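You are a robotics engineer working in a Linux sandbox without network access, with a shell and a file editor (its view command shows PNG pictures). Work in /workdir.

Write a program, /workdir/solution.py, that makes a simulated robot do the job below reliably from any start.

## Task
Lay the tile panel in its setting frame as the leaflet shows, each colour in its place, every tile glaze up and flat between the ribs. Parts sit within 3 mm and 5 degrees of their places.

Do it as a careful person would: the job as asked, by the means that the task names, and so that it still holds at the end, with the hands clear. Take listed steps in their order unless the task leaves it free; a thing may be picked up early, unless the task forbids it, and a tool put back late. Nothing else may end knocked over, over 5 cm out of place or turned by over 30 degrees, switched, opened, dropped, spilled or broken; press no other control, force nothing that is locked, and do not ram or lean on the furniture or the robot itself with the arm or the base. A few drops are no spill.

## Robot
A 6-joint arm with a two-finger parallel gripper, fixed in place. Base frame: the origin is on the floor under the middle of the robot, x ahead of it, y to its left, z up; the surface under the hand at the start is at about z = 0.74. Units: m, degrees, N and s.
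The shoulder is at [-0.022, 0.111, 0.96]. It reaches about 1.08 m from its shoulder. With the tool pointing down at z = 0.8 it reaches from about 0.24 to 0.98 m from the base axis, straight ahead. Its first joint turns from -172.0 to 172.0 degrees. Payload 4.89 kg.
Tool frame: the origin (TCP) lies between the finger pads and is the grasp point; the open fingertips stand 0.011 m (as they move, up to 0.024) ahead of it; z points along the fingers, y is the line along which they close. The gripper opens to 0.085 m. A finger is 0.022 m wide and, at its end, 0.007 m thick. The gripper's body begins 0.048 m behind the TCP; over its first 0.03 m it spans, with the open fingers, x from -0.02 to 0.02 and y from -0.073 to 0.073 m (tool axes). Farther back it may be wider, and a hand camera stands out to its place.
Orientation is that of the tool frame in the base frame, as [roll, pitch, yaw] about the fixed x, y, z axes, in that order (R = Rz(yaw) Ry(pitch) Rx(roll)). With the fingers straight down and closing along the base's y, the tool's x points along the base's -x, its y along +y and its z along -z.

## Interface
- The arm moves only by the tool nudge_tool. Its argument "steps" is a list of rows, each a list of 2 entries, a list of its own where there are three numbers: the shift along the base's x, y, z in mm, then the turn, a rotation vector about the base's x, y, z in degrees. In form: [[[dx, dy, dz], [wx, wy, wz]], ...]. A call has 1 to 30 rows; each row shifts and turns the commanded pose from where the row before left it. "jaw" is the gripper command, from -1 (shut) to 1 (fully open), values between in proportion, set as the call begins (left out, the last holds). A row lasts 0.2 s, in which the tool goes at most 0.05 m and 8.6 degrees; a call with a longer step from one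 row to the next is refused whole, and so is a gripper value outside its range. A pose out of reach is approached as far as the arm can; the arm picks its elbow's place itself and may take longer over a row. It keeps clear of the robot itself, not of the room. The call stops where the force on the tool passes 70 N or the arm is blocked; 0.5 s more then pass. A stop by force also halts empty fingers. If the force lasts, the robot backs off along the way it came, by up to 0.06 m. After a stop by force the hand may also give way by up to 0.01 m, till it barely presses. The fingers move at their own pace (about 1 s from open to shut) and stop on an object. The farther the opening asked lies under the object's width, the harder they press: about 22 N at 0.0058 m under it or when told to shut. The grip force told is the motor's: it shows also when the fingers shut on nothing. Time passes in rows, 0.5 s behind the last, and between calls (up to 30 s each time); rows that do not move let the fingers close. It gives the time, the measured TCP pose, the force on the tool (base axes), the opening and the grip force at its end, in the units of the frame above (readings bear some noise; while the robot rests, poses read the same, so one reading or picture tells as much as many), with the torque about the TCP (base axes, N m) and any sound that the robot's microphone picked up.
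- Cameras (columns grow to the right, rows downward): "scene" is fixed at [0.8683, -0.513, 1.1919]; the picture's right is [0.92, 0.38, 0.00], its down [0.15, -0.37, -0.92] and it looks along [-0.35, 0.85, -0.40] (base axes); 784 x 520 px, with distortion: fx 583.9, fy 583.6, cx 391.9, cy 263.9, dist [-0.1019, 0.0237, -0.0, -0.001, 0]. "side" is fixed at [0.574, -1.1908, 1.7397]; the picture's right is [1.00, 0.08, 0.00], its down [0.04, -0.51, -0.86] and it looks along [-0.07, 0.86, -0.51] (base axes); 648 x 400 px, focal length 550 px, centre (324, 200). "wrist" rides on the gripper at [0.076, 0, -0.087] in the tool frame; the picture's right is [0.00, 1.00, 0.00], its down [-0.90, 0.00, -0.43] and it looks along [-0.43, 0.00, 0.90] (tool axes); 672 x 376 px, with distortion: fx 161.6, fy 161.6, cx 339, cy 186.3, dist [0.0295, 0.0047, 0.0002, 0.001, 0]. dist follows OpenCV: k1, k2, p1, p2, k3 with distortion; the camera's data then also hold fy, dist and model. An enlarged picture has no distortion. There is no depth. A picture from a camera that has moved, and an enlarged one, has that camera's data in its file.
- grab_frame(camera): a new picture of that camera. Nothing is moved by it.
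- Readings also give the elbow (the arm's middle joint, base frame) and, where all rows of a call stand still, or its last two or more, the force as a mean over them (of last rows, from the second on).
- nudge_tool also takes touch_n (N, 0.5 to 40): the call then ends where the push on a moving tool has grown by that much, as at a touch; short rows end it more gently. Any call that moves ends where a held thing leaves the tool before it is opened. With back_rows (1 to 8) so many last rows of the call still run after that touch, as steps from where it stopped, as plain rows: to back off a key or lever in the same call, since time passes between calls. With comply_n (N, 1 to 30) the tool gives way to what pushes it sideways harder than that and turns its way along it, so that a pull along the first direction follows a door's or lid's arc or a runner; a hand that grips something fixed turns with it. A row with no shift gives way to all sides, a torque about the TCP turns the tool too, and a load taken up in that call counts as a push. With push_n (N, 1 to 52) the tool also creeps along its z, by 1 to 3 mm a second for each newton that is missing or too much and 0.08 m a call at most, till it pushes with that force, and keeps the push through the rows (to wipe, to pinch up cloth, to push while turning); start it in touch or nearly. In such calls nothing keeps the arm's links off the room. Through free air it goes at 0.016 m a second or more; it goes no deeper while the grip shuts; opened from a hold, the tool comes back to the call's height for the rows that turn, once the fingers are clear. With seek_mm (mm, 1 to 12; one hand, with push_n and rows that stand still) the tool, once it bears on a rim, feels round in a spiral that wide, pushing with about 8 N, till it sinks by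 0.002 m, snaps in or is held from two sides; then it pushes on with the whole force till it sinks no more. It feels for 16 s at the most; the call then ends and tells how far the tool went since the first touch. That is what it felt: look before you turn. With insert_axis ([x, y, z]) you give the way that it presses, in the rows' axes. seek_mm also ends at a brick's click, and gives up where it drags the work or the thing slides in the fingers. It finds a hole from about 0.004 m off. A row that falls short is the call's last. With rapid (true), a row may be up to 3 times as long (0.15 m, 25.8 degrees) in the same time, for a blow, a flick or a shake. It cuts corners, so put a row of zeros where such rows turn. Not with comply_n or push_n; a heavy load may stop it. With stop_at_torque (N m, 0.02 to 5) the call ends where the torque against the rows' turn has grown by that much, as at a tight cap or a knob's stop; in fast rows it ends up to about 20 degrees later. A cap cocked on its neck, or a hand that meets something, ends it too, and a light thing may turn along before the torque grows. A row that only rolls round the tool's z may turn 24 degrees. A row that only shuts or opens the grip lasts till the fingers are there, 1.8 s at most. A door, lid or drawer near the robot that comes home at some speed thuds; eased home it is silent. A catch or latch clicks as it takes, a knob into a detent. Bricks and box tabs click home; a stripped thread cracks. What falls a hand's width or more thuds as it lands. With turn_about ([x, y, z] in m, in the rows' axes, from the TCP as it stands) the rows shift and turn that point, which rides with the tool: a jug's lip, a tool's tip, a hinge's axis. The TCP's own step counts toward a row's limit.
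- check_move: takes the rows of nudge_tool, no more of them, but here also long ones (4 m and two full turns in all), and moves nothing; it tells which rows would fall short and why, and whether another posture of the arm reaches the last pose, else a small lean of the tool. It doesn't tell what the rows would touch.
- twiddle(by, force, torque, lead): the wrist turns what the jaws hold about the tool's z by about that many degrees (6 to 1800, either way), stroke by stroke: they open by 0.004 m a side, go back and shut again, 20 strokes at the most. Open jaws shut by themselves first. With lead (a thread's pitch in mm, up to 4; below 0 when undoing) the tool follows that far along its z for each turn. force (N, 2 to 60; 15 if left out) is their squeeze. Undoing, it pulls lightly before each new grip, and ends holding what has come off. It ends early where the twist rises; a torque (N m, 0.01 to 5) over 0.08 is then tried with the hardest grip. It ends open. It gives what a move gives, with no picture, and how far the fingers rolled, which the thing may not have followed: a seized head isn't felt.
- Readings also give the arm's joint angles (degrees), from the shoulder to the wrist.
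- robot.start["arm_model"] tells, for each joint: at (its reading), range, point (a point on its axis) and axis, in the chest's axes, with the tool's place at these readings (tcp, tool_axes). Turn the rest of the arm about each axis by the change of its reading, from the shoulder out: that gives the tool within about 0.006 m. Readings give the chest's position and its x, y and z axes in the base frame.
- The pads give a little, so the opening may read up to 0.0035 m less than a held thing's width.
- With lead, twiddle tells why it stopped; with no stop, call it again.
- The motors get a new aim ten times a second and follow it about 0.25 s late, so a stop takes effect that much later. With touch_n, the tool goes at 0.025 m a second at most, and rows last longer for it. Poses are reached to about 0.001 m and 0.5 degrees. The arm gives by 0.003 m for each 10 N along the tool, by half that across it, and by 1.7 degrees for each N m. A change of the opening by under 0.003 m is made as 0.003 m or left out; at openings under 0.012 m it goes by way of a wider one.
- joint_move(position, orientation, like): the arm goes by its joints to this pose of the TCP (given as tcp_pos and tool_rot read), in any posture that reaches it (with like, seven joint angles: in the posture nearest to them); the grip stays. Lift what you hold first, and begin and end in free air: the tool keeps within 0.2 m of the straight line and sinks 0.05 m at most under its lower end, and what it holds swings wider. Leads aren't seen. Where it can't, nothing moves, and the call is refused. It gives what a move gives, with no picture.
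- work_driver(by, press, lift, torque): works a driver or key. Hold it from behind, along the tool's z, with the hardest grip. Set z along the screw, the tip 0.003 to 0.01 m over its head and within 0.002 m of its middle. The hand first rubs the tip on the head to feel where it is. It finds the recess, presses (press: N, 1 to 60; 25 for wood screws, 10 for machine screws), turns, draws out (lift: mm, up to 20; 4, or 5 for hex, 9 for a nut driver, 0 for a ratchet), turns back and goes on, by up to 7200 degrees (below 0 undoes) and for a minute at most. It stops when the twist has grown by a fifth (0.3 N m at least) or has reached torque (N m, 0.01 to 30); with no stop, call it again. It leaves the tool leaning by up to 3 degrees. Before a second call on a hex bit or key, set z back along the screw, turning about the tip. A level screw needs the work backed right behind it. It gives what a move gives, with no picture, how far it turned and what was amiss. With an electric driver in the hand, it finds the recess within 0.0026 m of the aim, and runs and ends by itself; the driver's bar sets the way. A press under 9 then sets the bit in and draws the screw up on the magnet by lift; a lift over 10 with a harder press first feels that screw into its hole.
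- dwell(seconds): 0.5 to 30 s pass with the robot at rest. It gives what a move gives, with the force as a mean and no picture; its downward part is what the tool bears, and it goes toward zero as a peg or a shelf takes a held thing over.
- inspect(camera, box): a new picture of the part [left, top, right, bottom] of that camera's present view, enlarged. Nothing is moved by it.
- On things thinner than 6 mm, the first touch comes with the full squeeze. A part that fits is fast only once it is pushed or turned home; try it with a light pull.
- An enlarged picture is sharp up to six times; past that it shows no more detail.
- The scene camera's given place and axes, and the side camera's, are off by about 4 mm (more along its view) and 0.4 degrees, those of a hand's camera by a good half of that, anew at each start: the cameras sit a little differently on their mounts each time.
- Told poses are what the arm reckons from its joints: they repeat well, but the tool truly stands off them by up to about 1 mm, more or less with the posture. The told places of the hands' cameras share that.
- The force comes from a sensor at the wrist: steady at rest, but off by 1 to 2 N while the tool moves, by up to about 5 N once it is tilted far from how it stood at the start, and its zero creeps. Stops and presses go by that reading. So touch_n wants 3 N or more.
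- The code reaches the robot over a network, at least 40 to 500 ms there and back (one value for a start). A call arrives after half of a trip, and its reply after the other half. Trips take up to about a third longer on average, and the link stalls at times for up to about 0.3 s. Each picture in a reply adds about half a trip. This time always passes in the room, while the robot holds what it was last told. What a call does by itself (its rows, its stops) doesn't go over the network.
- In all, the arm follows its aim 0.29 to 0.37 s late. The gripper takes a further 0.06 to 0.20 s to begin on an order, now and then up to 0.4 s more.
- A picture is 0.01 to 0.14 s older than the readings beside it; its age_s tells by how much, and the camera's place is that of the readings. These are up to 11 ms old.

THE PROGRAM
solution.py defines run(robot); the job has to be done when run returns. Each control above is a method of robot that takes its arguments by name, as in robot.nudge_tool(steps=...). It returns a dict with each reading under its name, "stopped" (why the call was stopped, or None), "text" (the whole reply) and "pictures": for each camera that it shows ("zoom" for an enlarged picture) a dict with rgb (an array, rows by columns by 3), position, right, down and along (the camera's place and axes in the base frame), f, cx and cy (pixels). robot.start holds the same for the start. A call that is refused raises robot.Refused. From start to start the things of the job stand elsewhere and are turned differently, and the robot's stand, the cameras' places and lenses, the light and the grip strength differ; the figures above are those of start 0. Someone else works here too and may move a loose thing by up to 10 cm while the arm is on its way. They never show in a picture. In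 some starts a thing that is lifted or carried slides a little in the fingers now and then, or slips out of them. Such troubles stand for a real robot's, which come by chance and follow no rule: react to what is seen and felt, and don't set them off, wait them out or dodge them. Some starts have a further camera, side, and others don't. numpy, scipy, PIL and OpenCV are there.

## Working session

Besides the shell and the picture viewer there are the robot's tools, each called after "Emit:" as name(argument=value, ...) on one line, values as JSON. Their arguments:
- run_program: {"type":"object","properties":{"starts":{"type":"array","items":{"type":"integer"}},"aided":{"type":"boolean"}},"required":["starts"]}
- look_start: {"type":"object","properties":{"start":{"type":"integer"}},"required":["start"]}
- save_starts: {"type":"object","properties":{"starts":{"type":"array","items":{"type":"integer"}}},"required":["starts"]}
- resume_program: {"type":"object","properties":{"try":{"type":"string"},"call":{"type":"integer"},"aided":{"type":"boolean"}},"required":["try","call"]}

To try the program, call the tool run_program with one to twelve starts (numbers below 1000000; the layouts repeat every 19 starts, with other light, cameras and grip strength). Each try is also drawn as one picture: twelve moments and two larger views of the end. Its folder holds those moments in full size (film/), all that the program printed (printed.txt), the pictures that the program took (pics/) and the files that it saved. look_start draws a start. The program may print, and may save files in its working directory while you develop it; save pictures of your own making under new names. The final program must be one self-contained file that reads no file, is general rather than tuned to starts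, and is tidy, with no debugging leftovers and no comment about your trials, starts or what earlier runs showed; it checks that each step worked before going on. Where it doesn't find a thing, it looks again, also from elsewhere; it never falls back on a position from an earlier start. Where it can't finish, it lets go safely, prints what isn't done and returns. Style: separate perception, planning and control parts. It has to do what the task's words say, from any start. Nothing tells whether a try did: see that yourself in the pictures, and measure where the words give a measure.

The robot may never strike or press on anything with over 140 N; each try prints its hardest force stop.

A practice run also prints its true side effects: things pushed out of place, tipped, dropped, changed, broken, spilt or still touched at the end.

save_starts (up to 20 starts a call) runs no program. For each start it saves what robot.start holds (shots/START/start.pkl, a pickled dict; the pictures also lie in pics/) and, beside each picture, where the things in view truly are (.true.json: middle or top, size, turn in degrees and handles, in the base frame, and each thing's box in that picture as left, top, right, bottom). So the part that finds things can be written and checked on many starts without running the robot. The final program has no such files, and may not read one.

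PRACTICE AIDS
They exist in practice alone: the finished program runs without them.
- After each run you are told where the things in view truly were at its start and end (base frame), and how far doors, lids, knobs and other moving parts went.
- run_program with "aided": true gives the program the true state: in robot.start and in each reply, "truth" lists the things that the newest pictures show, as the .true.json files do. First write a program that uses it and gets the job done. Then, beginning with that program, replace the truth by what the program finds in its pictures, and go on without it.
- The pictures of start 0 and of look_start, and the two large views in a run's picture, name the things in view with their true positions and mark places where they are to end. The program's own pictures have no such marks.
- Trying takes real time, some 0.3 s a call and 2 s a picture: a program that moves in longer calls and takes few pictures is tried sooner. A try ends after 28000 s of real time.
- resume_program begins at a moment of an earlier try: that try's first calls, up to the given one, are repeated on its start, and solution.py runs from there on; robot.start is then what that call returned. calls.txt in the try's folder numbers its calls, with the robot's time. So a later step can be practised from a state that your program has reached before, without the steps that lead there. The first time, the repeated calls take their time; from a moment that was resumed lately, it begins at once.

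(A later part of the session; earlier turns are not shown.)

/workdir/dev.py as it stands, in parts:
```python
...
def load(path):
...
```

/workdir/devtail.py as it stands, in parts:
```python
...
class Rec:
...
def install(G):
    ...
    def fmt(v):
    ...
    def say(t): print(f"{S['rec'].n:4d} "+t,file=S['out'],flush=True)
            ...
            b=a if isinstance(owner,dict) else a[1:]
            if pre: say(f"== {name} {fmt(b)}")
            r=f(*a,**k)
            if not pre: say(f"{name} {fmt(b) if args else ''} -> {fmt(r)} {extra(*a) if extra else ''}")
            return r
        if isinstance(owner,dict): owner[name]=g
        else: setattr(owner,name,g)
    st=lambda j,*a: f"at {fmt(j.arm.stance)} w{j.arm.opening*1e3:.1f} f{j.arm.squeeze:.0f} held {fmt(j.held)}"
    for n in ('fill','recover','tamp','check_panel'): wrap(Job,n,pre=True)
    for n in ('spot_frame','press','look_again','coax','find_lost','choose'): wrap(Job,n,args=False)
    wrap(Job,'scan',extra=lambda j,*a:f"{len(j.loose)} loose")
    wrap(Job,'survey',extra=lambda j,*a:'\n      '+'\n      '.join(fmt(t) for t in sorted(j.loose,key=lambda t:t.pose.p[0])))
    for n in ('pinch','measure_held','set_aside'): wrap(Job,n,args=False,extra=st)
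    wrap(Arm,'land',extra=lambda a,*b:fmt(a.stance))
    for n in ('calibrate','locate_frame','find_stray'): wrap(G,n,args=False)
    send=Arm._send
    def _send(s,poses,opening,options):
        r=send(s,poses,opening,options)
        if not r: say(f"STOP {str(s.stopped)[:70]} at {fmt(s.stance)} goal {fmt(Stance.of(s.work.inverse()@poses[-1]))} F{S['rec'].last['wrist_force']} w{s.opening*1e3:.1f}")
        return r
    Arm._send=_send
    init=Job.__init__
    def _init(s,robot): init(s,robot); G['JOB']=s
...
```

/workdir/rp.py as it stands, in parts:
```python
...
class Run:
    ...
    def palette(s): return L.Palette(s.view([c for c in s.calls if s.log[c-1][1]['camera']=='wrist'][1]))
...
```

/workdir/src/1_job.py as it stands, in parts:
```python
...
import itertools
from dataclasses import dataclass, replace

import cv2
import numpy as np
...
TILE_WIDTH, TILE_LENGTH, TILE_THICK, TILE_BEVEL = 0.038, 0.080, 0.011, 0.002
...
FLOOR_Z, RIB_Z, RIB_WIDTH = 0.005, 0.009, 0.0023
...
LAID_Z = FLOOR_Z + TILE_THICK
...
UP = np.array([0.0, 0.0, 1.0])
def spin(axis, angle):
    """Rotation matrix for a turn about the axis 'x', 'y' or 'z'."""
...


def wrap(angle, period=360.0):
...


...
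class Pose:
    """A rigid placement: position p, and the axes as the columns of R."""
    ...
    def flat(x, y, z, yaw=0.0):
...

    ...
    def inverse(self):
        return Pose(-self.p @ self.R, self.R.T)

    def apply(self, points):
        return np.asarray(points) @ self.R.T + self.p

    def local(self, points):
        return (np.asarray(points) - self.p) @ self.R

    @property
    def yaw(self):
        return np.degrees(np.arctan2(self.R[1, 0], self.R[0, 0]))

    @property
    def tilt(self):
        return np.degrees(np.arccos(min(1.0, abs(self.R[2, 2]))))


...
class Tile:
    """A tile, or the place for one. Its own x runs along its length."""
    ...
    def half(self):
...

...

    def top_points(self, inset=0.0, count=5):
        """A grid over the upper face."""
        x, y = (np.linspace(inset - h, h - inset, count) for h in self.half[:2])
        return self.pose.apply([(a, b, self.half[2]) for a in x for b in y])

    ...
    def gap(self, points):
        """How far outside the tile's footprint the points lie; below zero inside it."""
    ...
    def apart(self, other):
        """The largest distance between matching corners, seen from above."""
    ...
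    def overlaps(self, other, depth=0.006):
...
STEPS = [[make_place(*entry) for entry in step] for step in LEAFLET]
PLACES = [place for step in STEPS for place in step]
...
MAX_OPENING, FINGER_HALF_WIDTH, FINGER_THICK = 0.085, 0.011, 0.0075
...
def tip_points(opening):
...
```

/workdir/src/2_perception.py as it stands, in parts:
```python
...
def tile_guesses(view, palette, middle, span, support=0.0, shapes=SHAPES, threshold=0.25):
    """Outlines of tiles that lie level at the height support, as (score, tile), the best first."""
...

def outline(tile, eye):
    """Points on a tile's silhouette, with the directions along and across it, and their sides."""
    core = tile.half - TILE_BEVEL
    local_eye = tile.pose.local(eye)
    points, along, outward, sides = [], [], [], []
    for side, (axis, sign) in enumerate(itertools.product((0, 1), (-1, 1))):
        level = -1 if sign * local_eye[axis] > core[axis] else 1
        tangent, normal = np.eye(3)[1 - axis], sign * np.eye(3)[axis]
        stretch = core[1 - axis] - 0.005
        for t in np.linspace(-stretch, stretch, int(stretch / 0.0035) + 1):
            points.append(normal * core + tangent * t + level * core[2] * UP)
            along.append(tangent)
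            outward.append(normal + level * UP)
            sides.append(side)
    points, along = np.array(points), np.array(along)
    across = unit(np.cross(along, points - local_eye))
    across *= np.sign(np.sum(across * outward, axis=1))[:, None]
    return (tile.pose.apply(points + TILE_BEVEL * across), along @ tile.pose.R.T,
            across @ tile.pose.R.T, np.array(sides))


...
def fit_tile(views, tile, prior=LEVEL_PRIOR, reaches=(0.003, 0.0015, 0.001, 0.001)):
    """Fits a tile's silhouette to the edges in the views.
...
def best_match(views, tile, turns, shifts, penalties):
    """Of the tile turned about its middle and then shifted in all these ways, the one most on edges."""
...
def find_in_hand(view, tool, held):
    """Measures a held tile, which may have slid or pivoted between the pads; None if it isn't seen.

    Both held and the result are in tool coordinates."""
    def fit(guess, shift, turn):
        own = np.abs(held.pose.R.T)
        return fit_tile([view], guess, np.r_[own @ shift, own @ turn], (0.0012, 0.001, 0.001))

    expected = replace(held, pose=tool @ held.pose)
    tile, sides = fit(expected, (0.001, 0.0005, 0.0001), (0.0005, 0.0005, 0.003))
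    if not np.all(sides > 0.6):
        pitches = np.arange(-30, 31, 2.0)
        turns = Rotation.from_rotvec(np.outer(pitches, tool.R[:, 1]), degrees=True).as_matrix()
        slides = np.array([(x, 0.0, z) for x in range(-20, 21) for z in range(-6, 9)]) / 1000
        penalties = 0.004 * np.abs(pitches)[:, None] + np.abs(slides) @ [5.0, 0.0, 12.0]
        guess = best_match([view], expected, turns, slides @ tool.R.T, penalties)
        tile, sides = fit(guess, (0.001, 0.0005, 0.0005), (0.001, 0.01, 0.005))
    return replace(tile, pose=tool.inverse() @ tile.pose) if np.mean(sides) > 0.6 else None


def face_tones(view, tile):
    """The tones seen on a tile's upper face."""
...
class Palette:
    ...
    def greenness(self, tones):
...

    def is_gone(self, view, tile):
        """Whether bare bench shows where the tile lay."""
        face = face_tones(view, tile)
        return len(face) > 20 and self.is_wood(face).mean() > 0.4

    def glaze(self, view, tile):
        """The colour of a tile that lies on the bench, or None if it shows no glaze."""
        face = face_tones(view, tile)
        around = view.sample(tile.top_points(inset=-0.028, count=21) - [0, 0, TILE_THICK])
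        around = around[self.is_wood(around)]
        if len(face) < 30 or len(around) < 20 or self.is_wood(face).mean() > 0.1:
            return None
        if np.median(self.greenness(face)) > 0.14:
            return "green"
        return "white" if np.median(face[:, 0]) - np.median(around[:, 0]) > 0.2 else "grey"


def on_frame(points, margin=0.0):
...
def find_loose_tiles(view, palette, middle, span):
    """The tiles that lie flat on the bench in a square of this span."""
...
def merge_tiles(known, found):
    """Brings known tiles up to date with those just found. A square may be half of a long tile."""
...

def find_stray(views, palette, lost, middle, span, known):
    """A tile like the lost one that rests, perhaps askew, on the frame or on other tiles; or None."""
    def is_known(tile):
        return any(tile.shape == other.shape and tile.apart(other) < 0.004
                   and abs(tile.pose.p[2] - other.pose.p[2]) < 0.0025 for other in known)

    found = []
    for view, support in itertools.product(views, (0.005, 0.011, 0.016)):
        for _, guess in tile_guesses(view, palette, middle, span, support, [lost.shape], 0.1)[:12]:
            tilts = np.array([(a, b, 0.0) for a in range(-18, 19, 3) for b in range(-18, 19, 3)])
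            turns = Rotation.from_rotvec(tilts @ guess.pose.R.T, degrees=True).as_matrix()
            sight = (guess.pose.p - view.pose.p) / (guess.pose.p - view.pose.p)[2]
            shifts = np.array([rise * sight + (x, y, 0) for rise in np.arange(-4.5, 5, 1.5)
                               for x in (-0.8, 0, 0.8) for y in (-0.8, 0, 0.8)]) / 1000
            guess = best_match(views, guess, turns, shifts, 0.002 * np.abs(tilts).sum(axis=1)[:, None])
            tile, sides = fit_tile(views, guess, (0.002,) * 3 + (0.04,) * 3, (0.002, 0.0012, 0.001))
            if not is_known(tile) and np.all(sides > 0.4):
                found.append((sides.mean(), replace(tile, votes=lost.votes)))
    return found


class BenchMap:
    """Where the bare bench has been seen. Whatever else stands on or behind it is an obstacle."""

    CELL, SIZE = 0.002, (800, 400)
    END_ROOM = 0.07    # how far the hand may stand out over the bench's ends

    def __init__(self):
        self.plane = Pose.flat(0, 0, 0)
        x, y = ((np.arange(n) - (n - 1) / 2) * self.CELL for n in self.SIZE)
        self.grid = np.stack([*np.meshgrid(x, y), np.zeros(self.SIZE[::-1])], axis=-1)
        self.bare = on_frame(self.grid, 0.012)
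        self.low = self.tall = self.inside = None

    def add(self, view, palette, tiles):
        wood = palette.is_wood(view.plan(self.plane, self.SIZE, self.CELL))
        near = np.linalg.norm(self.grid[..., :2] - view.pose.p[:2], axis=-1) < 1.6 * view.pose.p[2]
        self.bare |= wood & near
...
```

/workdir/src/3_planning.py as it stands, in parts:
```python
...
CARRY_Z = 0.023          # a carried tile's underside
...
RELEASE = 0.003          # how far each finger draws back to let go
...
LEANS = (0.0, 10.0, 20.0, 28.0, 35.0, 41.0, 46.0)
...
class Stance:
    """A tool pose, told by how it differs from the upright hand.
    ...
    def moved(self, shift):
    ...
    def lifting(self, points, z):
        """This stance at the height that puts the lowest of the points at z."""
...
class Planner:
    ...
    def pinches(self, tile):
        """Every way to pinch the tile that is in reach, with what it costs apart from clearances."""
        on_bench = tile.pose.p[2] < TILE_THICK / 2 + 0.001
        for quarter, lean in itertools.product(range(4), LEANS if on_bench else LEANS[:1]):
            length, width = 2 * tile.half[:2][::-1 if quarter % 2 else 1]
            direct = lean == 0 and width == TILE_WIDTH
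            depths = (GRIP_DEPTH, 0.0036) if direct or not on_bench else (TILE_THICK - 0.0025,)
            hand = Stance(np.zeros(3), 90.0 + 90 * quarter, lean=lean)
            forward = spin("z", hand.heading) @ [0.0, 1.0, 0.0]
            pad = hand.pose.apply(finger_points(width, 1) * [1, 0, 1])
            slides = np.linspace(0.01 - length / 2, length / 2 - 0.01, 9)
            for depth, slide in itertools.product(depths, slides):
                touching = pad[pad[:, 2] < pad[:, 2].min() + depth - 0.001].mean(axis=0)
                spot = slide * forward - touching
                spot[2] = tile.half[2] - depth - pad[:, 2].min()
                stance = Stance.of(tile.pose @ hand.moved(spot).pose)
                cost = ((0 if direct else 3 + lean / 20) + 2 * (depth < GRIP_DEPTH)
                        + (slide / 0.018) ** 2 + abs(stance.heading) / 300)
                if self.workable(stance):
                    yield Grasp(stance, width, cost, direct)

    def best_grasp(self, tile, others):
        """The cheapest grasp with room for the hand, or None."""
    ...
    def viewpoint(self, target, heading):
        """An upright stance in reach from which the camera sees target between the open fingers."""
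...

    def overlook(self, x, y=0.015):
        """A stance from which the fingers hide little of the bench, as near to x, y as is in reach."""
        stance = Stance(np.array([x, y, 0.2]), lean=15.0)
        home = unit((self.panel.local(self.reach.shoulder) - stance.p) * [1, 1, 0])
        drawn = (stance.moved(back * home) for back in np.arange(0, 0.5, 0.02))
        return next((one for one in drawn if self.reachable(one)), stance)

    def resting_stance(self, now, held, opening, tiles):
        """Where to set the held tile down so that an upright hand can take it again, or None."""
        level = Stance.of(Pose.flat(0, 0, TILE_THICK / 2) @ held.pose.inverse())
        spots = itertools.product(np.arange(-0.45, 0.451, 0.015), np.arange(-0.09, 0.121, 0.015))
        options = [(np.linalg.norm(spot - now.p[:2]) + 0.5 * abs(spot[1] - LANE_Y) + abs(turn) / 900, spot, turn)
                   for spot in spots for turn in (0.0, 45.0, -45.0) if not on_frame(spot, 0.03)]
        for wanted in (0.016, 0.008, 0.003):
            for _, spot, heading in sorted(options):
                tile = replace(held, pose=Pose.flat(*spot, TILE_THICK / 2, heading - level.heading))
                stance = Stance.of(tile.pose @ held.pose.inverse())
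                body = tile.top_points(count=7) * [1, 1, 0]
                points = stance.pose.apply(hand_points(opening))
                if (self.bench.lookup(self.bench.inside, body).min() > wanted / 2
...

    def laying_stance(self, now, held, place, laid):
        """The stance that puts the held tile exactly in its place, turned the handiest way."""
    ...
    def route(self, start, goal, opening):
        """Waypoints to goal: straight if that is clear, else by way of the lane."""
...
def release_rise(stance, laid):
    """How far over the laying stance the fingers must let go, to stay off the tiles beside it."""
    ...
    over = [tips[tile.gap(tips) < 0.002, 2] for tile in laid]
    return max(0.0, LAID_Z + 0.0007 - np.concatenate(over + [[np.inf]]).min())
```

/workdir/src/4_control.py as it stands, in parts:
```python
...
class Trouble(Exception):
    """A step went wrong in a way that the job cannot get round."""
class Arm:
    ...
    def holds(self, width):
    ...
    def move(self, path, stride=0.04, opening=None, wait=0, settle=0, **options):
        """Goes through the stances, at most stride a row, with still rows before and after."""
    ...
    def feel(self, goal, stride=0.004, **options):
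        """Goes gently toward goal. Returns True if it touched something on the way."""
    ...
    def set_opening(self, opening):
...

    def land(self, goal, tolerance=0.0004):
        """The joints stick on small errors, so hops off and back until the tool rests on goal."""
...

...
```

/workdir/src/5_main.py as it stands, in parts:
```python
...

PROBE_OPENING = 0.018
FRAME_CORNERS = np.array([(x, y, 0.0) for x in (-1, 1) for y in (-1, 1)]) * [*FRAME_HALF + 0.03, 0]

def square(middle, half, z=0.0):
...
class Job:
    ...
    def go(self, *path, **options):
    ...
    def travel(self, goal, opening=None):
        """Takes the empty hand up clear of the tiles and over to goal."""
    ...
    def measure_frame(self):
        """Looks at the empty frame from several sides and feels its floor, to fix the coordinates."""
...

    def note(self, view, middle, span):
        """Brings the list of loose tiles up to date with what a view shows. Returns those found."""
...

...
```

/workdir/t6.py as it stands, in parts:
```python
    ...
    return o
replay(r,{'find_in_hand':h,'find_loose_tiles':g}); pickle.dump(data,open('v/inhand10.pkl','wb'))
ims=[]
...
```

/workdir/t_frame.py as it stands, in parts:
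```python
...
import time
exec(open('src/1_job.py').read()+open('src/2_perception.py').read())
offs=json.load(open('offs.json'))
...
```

Emit:
run_program(starts=[0])

```text
start 0: the program ran to its end; ended at 250 s after 173 calls; force stops 0; side effects: panel frame is still touched; picture: runs/011_start0/film.png
truly, at the start (base frame, m): green long tile middle [0.365, 0.549, 0.754], turned -142.0 degrees; grey long tile middle [0.254, 0.52, 0.754], turned 45.0 degrees; white square tile middle [0.368, 0.688, 0.754], turned 45.0 degrees; green long tile middle [0.713, 0.06, 0.754], turned 45.0 degrees; grey long tile middle [0.76, 0.014, 0.754], turned 45.0 degrees; white square tile middle [0.789, 0.267, 0.754], turned 45.0 degrees; green long tile middle [0.207, 0.566, 0.754], turned 45.0 degrees; grey square tile middle [0.889, 0.161, 0.754], turned 136.0 degrees; white long tile middle [0.16, 0.613, 0.754], turned 45.0 degrees; green long tile middle [0.62, 0.154, 0.754], turned 45.0 degrees; grey long tile middle [0.745, 0.185, 0.754], turned 45.0 degrees; white long tile middle [0.791, 0.138, 0.754], turned 45.0 degrees; grey long tile middle [0.332, 0.598, 0.754], turned 45.0 degrees; white long tile middle [0.3, 0.473, 0.754], turned 45.0 degrees; green square tile middle [0.835, 0.221, 0.754], turned 45.0 degrees; grey long tile middle [0.285, 0.644, 0.754], turned 45.0 degrees
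truly, at the end (base frame, m): green long tile middle [0.484, 0.396, 0.759], turned 135.0 degrees; grey long tile middle [0.394, 0.463, 0.763], turned 55.0 degrees; white square tile middle [0.368, 0.688, 0.754], turned 45.0 degrees; green long tile middle [0.714, 0.06, 0.754], turned 45.0 degrees; grey long tile middle [0.76, 0.014, 0.754], turned 45.0 degrees; white square tile middle [0.789, 0.268, 0.754], turned 45.0 degrees; green long tile middle [0.362, 0.392, 0.762], turned -44.0 degrees; grey square tile middle [0.889, 0.161, 0.754], turned 136.0 degrees; white long tile middle [0.161, 0.613, 0.754], turned 45.0 degrees; green long tile middle [0.62, 0.154, 0.754], turned 45.0 degrees; grey long tile middle [0.745, 0.185, 0.754], turned 45.0 degrees; white long tile middle [0.574, 0.338, 0.759], turned 45.0 degrees; grey long tile middle [0.332, 0.598, 0.754], turned 45.0 degrees; white long tile middle [0.301, 0.473, 0.754], turned 45.0 degrees; green square tile middle [0.835, 0.222, 0.754], turned 45.0 degrees; grey long tile middle [0.285, 0.644, 0.754], turned 45.0 degrees
<grey long -147.0,0.0,10.5 y90.0> h 0 ready [0.3 0.2 5.1] yaw 0.1 F [ 0.1  0.1 -0.4] False
    down [0.3 0.2 5.1] yaw 0.1 F [ 0.3  0.1 -0.6] False
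    down [-0.1 -0.3  3.6] yaw 0.1 F [ 0.1 -0.1  0. ] False
    down [-0.3 -0.4  2.5] yaw 0.1 F [-0.4  0.  -0.3] False
    down [-0.1  0.4  1.3] yaw 0.1 F [-0.3 -0.1 -0.4] False
    down [-0.2  0.5  1.3] yaw 0.1 F [ 0.  -0.  -0.5] False
     (1, 0, 0) 0.3:2.3N 0.5:3.1N 1.0:3.7N
     (-1, 0, 0) 0.2:-0.1N 0.5:3.0N 1.3:3.3N
     (0, 1, 0) 0.1:-0.1N 0.3:2.3N 0.9:7.2N
     (0, -1, 0) 0.3:0.3N 0.8:0.7N 1.4:2.8N
   press 0.0002797090220697934
<green long -42.0,21.0,10.5 y0.0> h -90 ready [-0.3 -0.   5.7] yaw 0.2 F [-0.5  0.1 -0.7] False
    down [-0.   0.1  4.2] yaw 0.2 F [-0.6  0.1 -0.5] False
    down [0.1 0.1 3.3] yaw -0.3 F [-0.1  0.  -0.4] False
    down [0.  0.1 3.3] yaw -0.3 F [-0.4 -0.2 -0.3] False
    down [-0.1 -0.2  1.9] yaw 0.2 F [-0.1 -0.1  0. ] False
    down [-0.2 -0.3  0.7] yaw 0.2 F [-1.7 -0.1  0.3] False
     (1, 0, 0) -0.1:3.3N 0.9:3.5N 0.9:5.7N
     (-1, 0, 0) 0.1:-0.1N 0.3:2.8N 1.0:3.8N
     (0, 1, 0) 0.3:0.9N 0.4:4.1N 1.2:4.7N
     (0, -1, 0) 0.1:1.8N 0.5:2.8N 0.9:3.9N
   press 0.00017836754828363943
<white long 63.0,42.0,10.5 y90.0> h 0 ready [-0.1 -0.2  5.1] yaw 0.2 F [-0.4 -0.5 -0.5] False
    down [ 0.  -0.2  4.1] yaw 0.2 F [-0.2 -0.6 -0.3] False
    down [ 0.1 -0.2  4.1] yaw 0.2 F [-0.1 -0.6 -0.2] False
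    down [ 0.2 -0.2  3.1] yaw 0.2 F [-0.4 -0.3  0. ] False
    down [ 0.  -0.1  1.7] yaw 0.2 F [-0.4  0.  -0.5] False
    down [0.  0.  0.4] yaw -0.3 F [-0.4  0.  -0.2] False
     (1, 0, 0) 0.0:0.4N 0.5:3.2N 1.1:5.7N
     (-1, 0, 0) -0.3:0.2N 0.4:2.3N 0.9:4.2N
     (0, 1, 0) 0.3:2.9N 0.3:4.2N 0.5:8.2N
     (0, -1, 0) -0.4:-1.1N 0.5:0.7N 0.9:2.6N
   press 0.0003769553854882507
<green long -126.0,-63.0,10.5 y0.0> h -90 ready [ 0.1 -0.3  5.2] yaw 0.2 F [0.4 0.2 0.8] False
    down [ 0.1 -0.3  5.1] yaw 0.2 F [ 0.4 -0.8  2.9] False
    down [ 0.2 -0.3  5. ] yaw 0.3 F [ 0.3 -1.6  5.1] False
    down [-0.1 -0.2  5. ] yaw -0.1 F [-0.5 -4.   8.4] False
    down [-0.1 -0.   4.9] yaw -0.1 F [ 0.4 -4.2 12.8] False
    down [-0.1  0.   4.8] yaw -0.1 F [ 0.4 -5.2 15.3] False
     (1, 0, 0) -0.1:0.4N 0.2:3.0N 0.4:7.9N
     (-1, 0, 0) -0.4:0.3N -0.3:3.0N -0.2:6.4N
     (0, 1, 0) 1.6:9.7N 5.7:-3.5N 4.8:-5.1N
     (0, -1, 0) -2.2:9.3N 1.2:0.6N 1.6:2.8N
Not done: the arm could not go its way (out of reach)
laid 3 calls 173 clock 250.3 real 227 cpu 10
```

```bash
cd /workdir
python3 - <<'EOF'
p='src/1_job.py'; s=open(p).read()
s=s.replace('''    def top_points(''','''    @property
    def on_bench(self):
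        """Whether it lies flat on the bench itself."""
        return self.corners[:, 2].max() < TILE_THICK + 0.0015

    def top_points(''')
open(p,'w').write(s)

p='src/2_perception.py'; s=open(p).read()
s=s.replace('''def outline(tile, eye):
    """Points on a tile's silhouette, with the directions along and across it, and their sides."""''',
'''def outline(tile, eye, feet=True):
    """Points on a tile's silhouette, with the directions along and across it, and their sides.

    Without feet, the outline is that of the upper face alone."""''')
s=s.replace("level = -1 if sign * local_eye[axis] > core[axis] else 1","level = -1 if feet and sign * local_eye[axis] > core[axis] else 1")
s=s.replace('''    across *= np.sign(np.sum(across * outward, axis=1))[:, None]
    return (tile.pose.apply(points + TILE_BEVEL * across), along @ tile.pose.R.T,
            across @ tile.pose.R.T, np.array(sides))''','''    across *= np.sign(np.sum(across * outward, axis=1))[:, None]
    return (tile.pose.apply(points + TILE_BEVEL * across), along @ tile.pose.R.T,
            across @ tile.pose.R.T, np.array(sides))''')
old=s[s.index("def find_stray("):s.index("class BenchMap")]
new='''def find_stray(views, palette, lost, middle, span, known):
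    """A tile like the lost one that rests, perhaps askew, on the frame or on other tiles; or None."""
    def is_plausible(tile):
        corners = tile.corners
        face = np.vstack([face_tones(view, tile) for view in views])
        return (np.all(corners[:, 2] > FLOOR_Z * on_frame(corners) - 0.002) and len(face) > 60
                and palette.is_green(face) == (lost.colour == "green")
                and not any(tile.shape == other.shape and tile.apart(other) < 0.004
                            and abs(tile.pose.p[2] - other.pose.p[2]) < 0.0018 for other in known))

    tilts = np.array([(a, b, 0.0) for a in range(-21, 22, 3) for b in range(-21, 22, 3)])
    found = []
    for view, support in itertools.product(views, (0.005, 0.011, 0.016)):
        for _, guess in tile_guesses(view, palette, middle, span, support, [lost.shape], 0.05)[:10]:
            turns = Rotation.from_rotvec(tilts @ guess.pose.R.T, degrees=True).as_matrix()
            sight = (guess.pose.p - view.pose.p) / (guess.pose.p - view.pose.p)[2]
            shifts = np.array([rise * sight + (x, y, 0) for rise in np.arange(-4.5, 5, 1.5)
                               for x in (-0.8, 0, 0.8) for y in (-0.8, 0, 0.8)]) / 1000
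            guess = best_match(views, guess, turns, shifts, 0.002 * np.abs(tilts).sum(axis=1)[:, None])
            tile, sides = fit_tile(views, guess, (0.002,) * 3 + (0.04,) * 3, (0.002, 0.0012, 0.001))
            if np.all(sides > 0.35) and sides.mean() > 0.6 and is_plausible(tile):
                found.append((sides.mean(), replace(tile, votes=lost.votes)))
    return max(found, key=lambda item: item[0], default=(0.0, None))[1]


def wrong_colours(view, palette):
    """The places of the finished panel that do not show their colour."""
    faces = [face_tones(view, place) for place in PLACES]
    light = np.array([np.median(face[:, 0]) if len(face) else np.nan for face in faces])
    between = np.mean([np.nanmedian(light[[place.colour == colour for place in PLACES]])
                       for colour in ("white", "grey")])
    seen = ["green" if len(face) and palette.is_green(face) else "white" if value > between else "grey"
            for face, value in zip(faces, light)]
    return [place for place, colour in zip(PLACES, seen) if colour != place.colour]


'''
s=s.replace(old,new)
s=s.replace('''    def is_gone(''','''    def is_green(self, face):
        """Glare whitens part of a face, so its greener part counts."""
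        return np.percentile(self.greenness(face), 65) > 0.13

    def is_gone(''')
s=s.replace("if np.median(self.greenness(face)) > 0.14:","if self.is_green(face):")
s=s.replace('''    if not np.all(sides > 0.6):''','''    ends = slice(0, 2) if abs(held.pose.R[0, 0]) > 0.7 else slice(2, 4)
    if not (np.all(sides[ends] > 0.7) and np.all(sides > 0.2)):''')
s=s.replace('''def outline(tile, eye, feet=True):
    """Points on a tile's silhouette, with the directions along and across it, and their sides.

    Without feet, the outline is that of the upper face alone."""''','''def outline(tile, eye):
    """Points on a tile's silhouette, with the directions along and across it, and their sides."""''').replace("if feet and sign","if sign")
open(p,'w').write(s)

p='src/3_planning.py'; s=open(p).read()
s=s.replace('''        on_bench = tile.pose.p[2] < TILE_THICK / 2 + 0.001
        for quarter, lean in itertools.product(range(4), LEANS if on_bench else LEANS[:1]):''','''        for quarter, lean in itertools.product(range(4), LEANS if tile.on_bench else LEANS[:1]):''')
s=s.replace("if direct or not on_bench else","if direct or not tile.on_bench else")
s=s.replace('''    def overlook(self, x, y=0.015):''','''    def overlook(self, x, y, z):''').replace("np.array([x, y, 0.2]), lean","np.array([x, y, z]), lean")
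s=s.replace("LAID_Z + 0.0007 - np","LAID_Z + 0.0013 - np")
s=s.replace("np.arange(-0.45, 0.451, 0.015)","np.arange(-0.42, 0.421, 0.015)")
open(p,'w').write(s)
p='src/4_control.py'; s=open(p).read()
s=s.replace("tolerance=0.0004","tolerance=0.00045")
open(p,'w').write(s)

p='src/5_main.py'; s=open(p).read()
s=s[:s.index("    def note(")]+'''    # ---- keeping track of the tiles ------------------------------------------------------

    def missing(self):
        """A tile that the design needs and that is neither laid nor known to lie about, or None."""
        known = [tile.kind for tile in self.tiles]
        needed = [place.kind for place in PLACES]
        return next((place for place in PLACES if known.count(place.kind) < needed.count(place.kind)), None)

    def note(self, view, middle, span):
        """Brings the list of loose tiles up to date with what a view shows. Returns those seen."""
        found = find_loose_tiles(view, self.palette, middle, span)
        before = self.loose
        self.loose = merge_tiles([tile for tile in before if not self.palette.is_gone(view, tile)], found)
        self.bench.add(view, self.palette, found)
        return [tile for tile in self.loose if tile not in before]

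    def scan(self, x, y=0.015):
        """Looks over the bench around x, y."""
        self.travel(self.planner.overlook(x, y, 0.2), PROBE_OPENING)
        middle = np.array([x, y + 0.05, 0.0])
        self.note(self.arm.view(square(middle, 0.2)), middle, 0.44)

    def search(self, spot):
        """Looks closely around spot, from three sides, for a tile that may not lie flat."""
        views = []
        for dx, dy in ((0.0, 0.0), (-0.07, -0.06), (0.07, -0.06)):
            x, y = np.clip(spot[0], -0.38, 0.38), np.clip(spot[1] + 0.04, -0.05, 0.075)
            self.travel(self.planner.overlook(x + dx, y + dy, 0.14), MAX_OPENING)
            views.append(self.arm.view(square(spot, 0.11)))
            self.note(views[-1], spot, 0.3)
            if not self.missing():
                return
        stray = find_stray(views, self.palette, self.missing(), spot, 0.28, self.tiles)
        if stray is None:
            return
        fits = [place for place in PLACES if place not in self.laid and place.kind == stray.kind
                and stray.apart(place) < 0.008]
        if not (fits and self.settle(fits[0])):
            self.loose.append(stray)

    def account(self, spot=None):
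        """Looks, first near spot and then everywhere, until it is known where each tile is."""
        looks = [partial(self.search, spot)] if spot is not None else []
        looks += [partial(self.scan, x, y) for y in (0.015, -0.05) for x in (0.26, 0.38, -0.26, -0.38)]
        looks += [partial(self.search, np.array([x, y, 0.0]))
                  for y in (0.0, 0.1, -0.08) for x in (-0.12, 0.0, 0.12, 0.25, 0.38, -0.25, -0.38)]
        for look in looks:
            if self.missing():
                look()
        if self.missing():
            raise Trouble(f"a {self.missing().kind} tile cannot be found")

    # ---- handling tiles ------------------------------------------------------------------

    def look_again(self, tile, grasp):
        """Goes over a tile and returns it as it lies now, or None if it is no longer seen there."""
        upright = grasp.stance.lean < 5
        stance = grasp.above if upright else self.planner.viewpoint(tile.pose.p, grasp.stance.heading)
        if stance is None or not tile.on_bench:
            return tile
        self.travel(stance, max(grasp.opening, 0.07))
        seen = self.note(self.arm.view(square(tile.pose.p, 0.075)), tile.pose.p, 0.22)
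        return next((new for new in seen if new.kind == tile.kind and new.overlaps(tile)), None)

    def pinch(self, tile, grasp):
        """Takes hold of a tile. Returns whether the hand has it."""
        arm = self.arm
        self.travel(grasp.above, grasp.opening)
        if not arm.feel(grasp.stance):
            arm.land(grasp.stance, 0.0007)
            arm.set_opening(grasp.width - 0.008)
            if arm.holds(grasp.width):
                pose = arm.pose.inverse() @ tile.pose
                self.held = replace(tile, pose=Pose(pose.p * [1, 0, 1], pose.R))
                return True
            arm.set_opening(grasp.opening)
        self.go(grasp.above)
        return False

    def take(self, tile, grasp):
        """Checks that a tile is still there and takes it. Returns the grasp used, or None."""
        seen = self.look_again(tile, grasp)
        if seen is None:
            self.loose = [other for other in self.loose if other is not tile]
            return None
        grasp = self.planner.best_grasp(seen, self.tiles)
        if grasp is None:
            return None
        self.loose.remove(seen)
        return grasp if self.pinch(seen, grasp) else None

    def still_held(self):
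        if self.held and not self.arm.holds(2 * np.abs(self.held.pose.R[1]) @ self.held.half):
            self.held = None
        return self.held is not None

    def measure_held(self):
        """Looks at the tile in the hand. Returns whether it is still there."""
        if self.still_held():
            arm = self.arm
            view = arm.view(arm.pose.apply(self.held.top_points(-0.014, 2)), blank=())
            self.held = find_in_hand(view, arm.pose, self.held) or self.held
        return self.still_held()

    def carry(self, goal):
        """Brings the held tile over goal, low so that a slip does no harm. Returns whether it came along."""
        arm = self.arm
        start, goal = (stance.lifting(self.held.corners, CARRY_Z) for stance in (arm.stance, goal))
        if start.p[2] > arm.stance.p[2] + 0.003:
            arm.move([start], 0.012)
        if self.still_held():
            arm.move(self.planner.route(start, goal, arm.opening), 0.03, settle=1)
        return self.measure_held()

    def let_go(self):
        arm = self.arm
        arm.set_opening(min(arm.opening + 2 * RELEASE, MAX_OPENING))
        self.held = None
        self.go(arm.stance.moved(0.012 * UP), stride=0.006)

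    def set_aside(self):
        """Sets the held tile down on the bench where it can be taken squarely."""
        arm = self.arm
        goal = self.planner.resting_stance(arm.stance, self.held, arm.opening + 2 * RELEASE, self.tiles)
        if goal is None:
            raise Trouble("there is no room on the bench to change grip")
        if not self.carry(goal):
            return
        arm.feel(goal.lifting(self.held.corners, -0.005), 0.003)
        if self.still_held():
            pose = arm.pose @ self.held.pose
            self.loose.append(replace(self.held, pose=Pose.flat(*pose.p[:2], TILE_THICK / 2, pose.yaw)))
            self.let_go()

    def let_in(self, place):
        """Lines the held tile up just over the ribs of its place and lets it in, unless it is hindered."""
        arm = self.arm
        if not self.carry(self.planner.laying_stance(arm.stance, self.held, place, self.laid)):
            return
        goal = self.planner.laying_stance(arm.stance, self.held, place, self.laid)
        rise = release_rise(goal, self.laid)
        if rise > MAX_RISE:
            return
        ready = goal.moved(max(rise, RIB_Z + 0.0013 - FLOOR_Z) * UP)
        arm.move([goal.lifting(self.held.corners, CARRY_Z)])
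        if arm.feel(ready):
            if arm.pose.p[2] > ready.p[2] + 0.0012 or not self.still_held():
                return
            ready = ready.moved(0.0012 * UP)
        arm.land(ready)
        if rise == 0:
            arm.feel(goal.moved(0.0015 * UP), 0.0015)
        self.let_go()

    def press(self, place):
        """Presses lightly on a place. Returns how far over a laid tile's face the fingers stopped."""
        arm = self.arm
        heading = arm.stance.heading if abs(arm.stance.heading) < 100 else 0.0
        above = Stance(place.pose.p, heading).lifting(tip_points(PROBE_OPENING), LAID_Z + 0.015)
        if np.linalg.norm(arm.pose.p - above.p) > 0.03:
            self.travel(above.moved(0.012 * UP), PROBE_OPENING)
        self.go(above, opening=PROBE_OPENING, settle=2)
        arm.feel(above.moved(-0.019 * UP), 0.002)
        height = arm.tips_z - LAID_Z
        self.go(above)
        return height

    def tamp(self, place):
        """Sweeps the fingertips toward a place from each side, to push in a tile that rides on a rib."""
        arm = self.arm
        for heading, side in itertools.product((0.0, np.copysign(90, arm.stance.heading)), (-1, 1)):
            outward = spin("z", heading) @ [0.0, side, 0.0]
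            crosswise = np.abs(outward @ place.pose.R)
            opening = max(PROBE_OPENING, 2 * crosswise[1::-1] @ place.half[:2] - 0.03)
            tips = tip_points(opening)
            end = Stance(place.pose.p, heading, lean=15.0 * (outward[1] > 0.5)).lifting(tips, LAID_Z + 0.0015)
            front = end.pose.apply(tips)
            front = ((front[front[:, 2] < LAID_Z + 0.004] - place.pose.p) @ outward).min()
            end = end.moved((crosswise @ place.half - front) * outward)
            start = end.moved(0.014 * outward)
            self.go(arm.stance.lifting(tips, 0.035), start.lifting(tips, 0.035), opening=opening, settle=1)
            if not arm.feel(start):
                arm.feel(end, 0.002)
        self.go(arm.stance.lifting(tips, 0.035))

    def settle(self, place):
        """Feels whether a tile lies flat in a place, tamping it in if need be, and counts it as laid."""
        height = self.press(place)
        for _ in range(2):
            if height > FLAT_WITHIN:
                self.tamp(place)
                height = self.press(place)
        if abs(height) <= FLAT_WITHIN:
            self.laid.append(place)
        return place in self.laid

    # ---- the leaflet's steps -------------------------------------------------------------

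    def choose(self, places):
        """The next place to fill, the tile for it and its grasp.

        A tile that lies askew goes first. If none can be taken, one that hems them in is named,
        with no place."""
        def easiest(tiles, spot):
            options = [(tile, self.planner.best_grasp(tile, self.tiles)) for tile in tiles]
            return min(((tile, grasp) for tile, grasp in options if grasp), default=None,
                       key=lambda item: item[1].cost + np.linalg.norm(item[0].pose.p - spot))

        strays = [tile for tile in self.loose if not tile.on_bench]
        for stray in strays:
            choice = easiest([stray], stray.pose.p)
            if choice is None:
                raise Trouble(f"a {stray.kind} tile lies where it cannot be taken")
            return (next((place for place in places if place.kind == stray.kind), None), *choice)
        for place in places:
            choice = easiest([tile for tile in self.loose if tile.kind == place.kind], place.pose.p)
            if choice:
                return (place, *choice)
        for wanted in (tile for tile in self.loose if any(tile.kind == place.kind for place in places)):
            near = [tile for tile in self.loose if wanted.gap(tile.top_points()).min() < 0.014]
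            choice = easiest(near, wanted.pose.p)
            if choice:
                return (None, *choice)
        raise Trouble(f"no {places[0].kind} tile can be taken")

    def lay_one(self, places):
        """One attempt to bring a tile into one of the places. Afterwards every tile is accounted for."""
        place, tile, grasp = self.choose(places)
        grasp = self.take(tile, grasp)
        if grasp is None:
            return self.account(tile.pose.p)
        for _ in range(2):
            if place and grasp.direct and self.still_held():
                self.let_in(place)
        if self.still_held():
            self.set_aside()
        spot = self.arm.pose.p * [1, 1, 0]
        if place and self.missing() and np.linalg.norm(spot - place.pose.p) < 0.03:
            self.settle(place)
        return self.account(spot)

    def lay(self, step):
        for _ in range(3 * len(step) + 10):
            places = [place for place in step if place not in self.laid]
            if not places:
                return
            self.lay_one(places)
        raise Trouble("the tiles would not go in")

    def check_panel(self):
        """Feels each tile once more, and strikes those that do not lie flat off the list."""
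        for place in PLACES:
            self.laid.remove(place)
            self.settle(place)
        self.account()

    def check_colours(self):
        wrong = PLACES
        for x in (0.0, -0.12, 0.12):
            if wrong:
                self.travel(self.planner.overlook(x, 0.0, 0.2))
                seen = wrong_colours(self.arm.view(FRAME_CORNERS), self.palette)
                wrong = [place for place in wrong if place in seen]
        if wrong:
            raise Trouble("the colour looks wrong in the place of a " + ", a ".join(p.kind for p in wrong))

    def work(self):
        self.measure_frame()
        for x in (-0.26, -0.38, 0.26, 0.38):
            self.scan(x)
        self.account()
        for _ in range(3):
            for step in STEPS:
                self.lay(step)
            self.check_panel()
            if len(self.laid) == len(PLACES):
                return self.check_colours()
        raise Trouble("some tiles do not stay flat")

    def withdraw(self):
        """Sets down whatever is held and takes the hand clear."""
        arm = self.arm
        if self.still_held():
            arm.feel(arm.stance.lifting(self.held.corners, -0.005), 0.003)
            self.let_go()
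        if arm.tips_z < 0.15:
            arm.move([arm.stance.moved((0.15 - arm.tips_z) * UP)], settle=1)


def run(robot):
    job = Job(robot)
    for part in (job.work, job.withdraw):
        try:
            part()
        except (Trouble, robot.Refused) as trouble:
            print(f"Not done: {trouble}. {len(PLACES) - len(job.laid)} of {len(PLACES)} tiles are not laid.")
'''
s=s.replace("PROBE_OPENING = 0.018\n","PROBE_OPENING = 0.018    # the fingers' opening when they feel for a surface\nFLAT_WITHIN = 0.0013     # a tile that rides on a rib stands at least 2 mm proud\nMAX_RISE = 0.0095        # the farthest that a tile may be let fall into its place\n")
open(p,'w').write(s)
p='src/1_job.py'; s=open(p).read()
s=s.replace("from dataclasses import dataclass, replace\n","from dataclasses import dataclass, replace\nfrom functools import partial\n")
open(p,'w').write(s)
p='devtail.py'; s=open(p).read()
s=s.replace("('fill','recover','tamp','check_panel')","('search','tamp','check_panel')")
s=s.replace("wrap(Job,'survey',extra=lambda j,*a:'\\n      '+'\\n      '.join(fmt(t) for t in sorted(j.loose,key=lambda t:t.pose.p[0])))\n","")
s=s.replace("        if not r: say(","        if not r and not (options.get('touch_n') and s.opening<.02 and 'force on the tool changed' in str(s.stopped)): say(")
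s=s.replace("{str(s.stopped)[:70]}","{'touch' if 'force on the tool changed' in str(s.stopped) else str(s.stopped)[:200]}")
s=s.replace("extra=lambda j,*a:f\"{len(j.loose)} loose\")\n        for","extra=lambda j,*a:f\"{len(j.loose)} loose\")\n    for")
s=s.replace("wrap(Arm,'land',extra=lambda a,*b:fmt(a.stance))","wrap(Arm,'land',args=False,extra=lambda a,*b:fmt(a.stance))")
open(p,'w').write(s)
p='rp.py'; s=open(p).read()
open(p,'w').write(s)
EOF
./build.sh dev; python3 -c "import solution"
cat > t7.py <<'EOF'
from rp import *
import devtail
r=Run(10)
for n,p,R,shape,col,hp,hR in pickle.load(open('v/inhand10.pkl','rb')):
    v=r.view(n,False); tool=L.Pose(p,R); h=L.Tile(shape,L.Pose(hp,hR),(col,)); o=f'{n} {col[:5]} {shape[:2]}'
    for dx,dz,pitch in ((0,0,0),(3,0,0),(-4,-2,0),(6,-1,6),(-2,2,-10)):
        g=L.replace(h,pose=L.Pose(hp+np.array([dx,0,dz])/1e3,L.spin('y',pitch)@hR)); f=L.find_in_hand(v,tool,g)
        if f is None: o+=' | None'; continue
        d=(f.pose.p-hp)*1e3; w=L.Rotation.from_matrix(f.pose.R@hR.T).as_rotvec(degrees=True); o+=f' | {d[0]:+.1f} {d[2]:+.1f} {w[1]:+.1f}'
    print(o)
EOF
time python3 t7.py
```

```text
38 white sq | -0.1 +0.0 +0.0 | +4.3 +0.1 +0.0 | -0.3 +0.3 -0.1 | -0.3 +0.3 -0.1 | -0.6 +0.7 -0.3
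55 grey lo | +0.0 +0.0 +0.0 | +0.1 -0.0 +0.0 | -0.2 -0.1 +0.5 | -0.2 -0.1 +0.5 | -0.3 +0.1 +0.5
73 grey lo | +0.0 +0.1 +0.0 | +0.1 +0.0 +0.0 | -3.4 -0.8 -2.4 | -0.3 +0.2 +0.4 | -1.8 +1.8 -10.0
91 grey sq | +0.6 +0.0 +0.0 | +0.6 +0.0 +0.0 | -5.8 -2.0 -0.0 | +5.9 -0.7 +6.0 | +0.1 +0.6 +0.0
109 green lo | -0.1 +0.0 +0.0 | -0.0 +0.0 +0.0 | -0.2 +0.1 +0.3 | -0.2 +0.1 +0.3 | -0.3 +0.1 +0.3
130 green lo | -0.3 -0.0 +0.0 | -0.2 -0.0 +0.0 | -0.3 -0.1 +0.2 | -0.2 -0.5 +0.8 | -0.4 +0.0 +0.1
146 green lo | -0.1 -0.1 -0.0 | +0.3 -0.7 +0.1 | +0.3 -0.7 +0.1 | +0.3 -0.8 +0.1 | +0.3 -0.8 +0.2
162 green lo | -0.0 -0.1 +0.0 | +0.1 -0.1 +0.0 | +0.5 -1.1 +1.0 | +5.3 -1.4 -5.8 | +5.1 -0.4 -7.3
180 white sq | +0.0 +0.0 -0.0 | +0.1 +0.0 -0.0 | -1.3 +1.8 -2.3 | -1.2 +1.8 -2.3 | -1.4 +2.2 -3.7
198 white lo | -0.5 -0.1 -0.0 | -0.3 -0.4 +0.2 | -0.2 -0.6 +0.3 | -0.2 -0.6 +0.3 | -0.3 -0.5 +0.2
214 white lo | -0.7 -0.1 -0.0 | -0.2 -0.9 +0.3 | -0.2 -0.9 +0.3 | -0.2 -0.9 +0.3 | -0.2 -0.9 +0.3
230 white lo | -0.0 +0.0 +0.0 | +0.0 +0.0 +0.0 | -4.8 -1.9 -0.0 | -0.1 -0.3 +0.9 | -2.2 +1.6 -10.0
246 grey lo | +0.0 -0.1 -0.0 | +0.4 -0.6 +0.3 | +0.6 -0.9 +0.4 | +0.6 -0.9 +0.4 | +0.4 -0.7 +0.3
263 grey lo | +0.1 +0.0 +0.0 | +0.2 +0.0 +0.0 | -0.1 -0.1 +0.7 | -0.0 -0.5 +1.3 | -0.1 -0.1 +0.7
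268 grey lo | -0.6 +0.1 +0.0 | -0.4 +0.1 +0.0 | -3.7 +1.0 +3.3 | -3.7 +1.0 +3.3 | -3.7 +1.0 +3.3
280 grey lo | +0.1 -0.1 -0.0 | +0.1 -0.1 -0.0 | +0.6 -1.2 +1.0 | +0.6 -1.2 +1.0 | +0.4 -0.6 +0.4
307 grey lo | +0.5 +0.0 +0.0 | +0.6 +0.0 +0.0 | +0.8 -0.9 +1.5 | +0.8 -0.9 +1.5 | +0.5 -0.2 +0.7
325 green lo | -0.3 -0.1 -0.0 | +0.2 -1.0 +0.5 | +0.2 -1.0 +0.5 | +0.2 -1.0 +0.5 | +0.2 -1.0 +0.5
341 white sq | -0.3 -0.0 -0.0 | +0.1 -0.5 -0.2 | -5.3 -2.0 -0.0 | +0.2 -0.8 +1.2 | -2.6 +4.0 -9.4
359 green sq | +1.0 +0.0 -0.0 | +1.1 -0.0 -0.0 | +1.1 +0.0 -0.3 | +1.1 +0.0 -0.3 | +0.3 +2.6 -10.0
379 grey sq | -0.2 -0.0 -0.0 | +4.2 -0.0 -0.0 | -6.6 -2.0 -0.0 | -2.4 -1.0 +12.1 | -0.8 +2.3 -10.0
real	0m4.205s
user	0m4.187s
sys	0m0.510s
```

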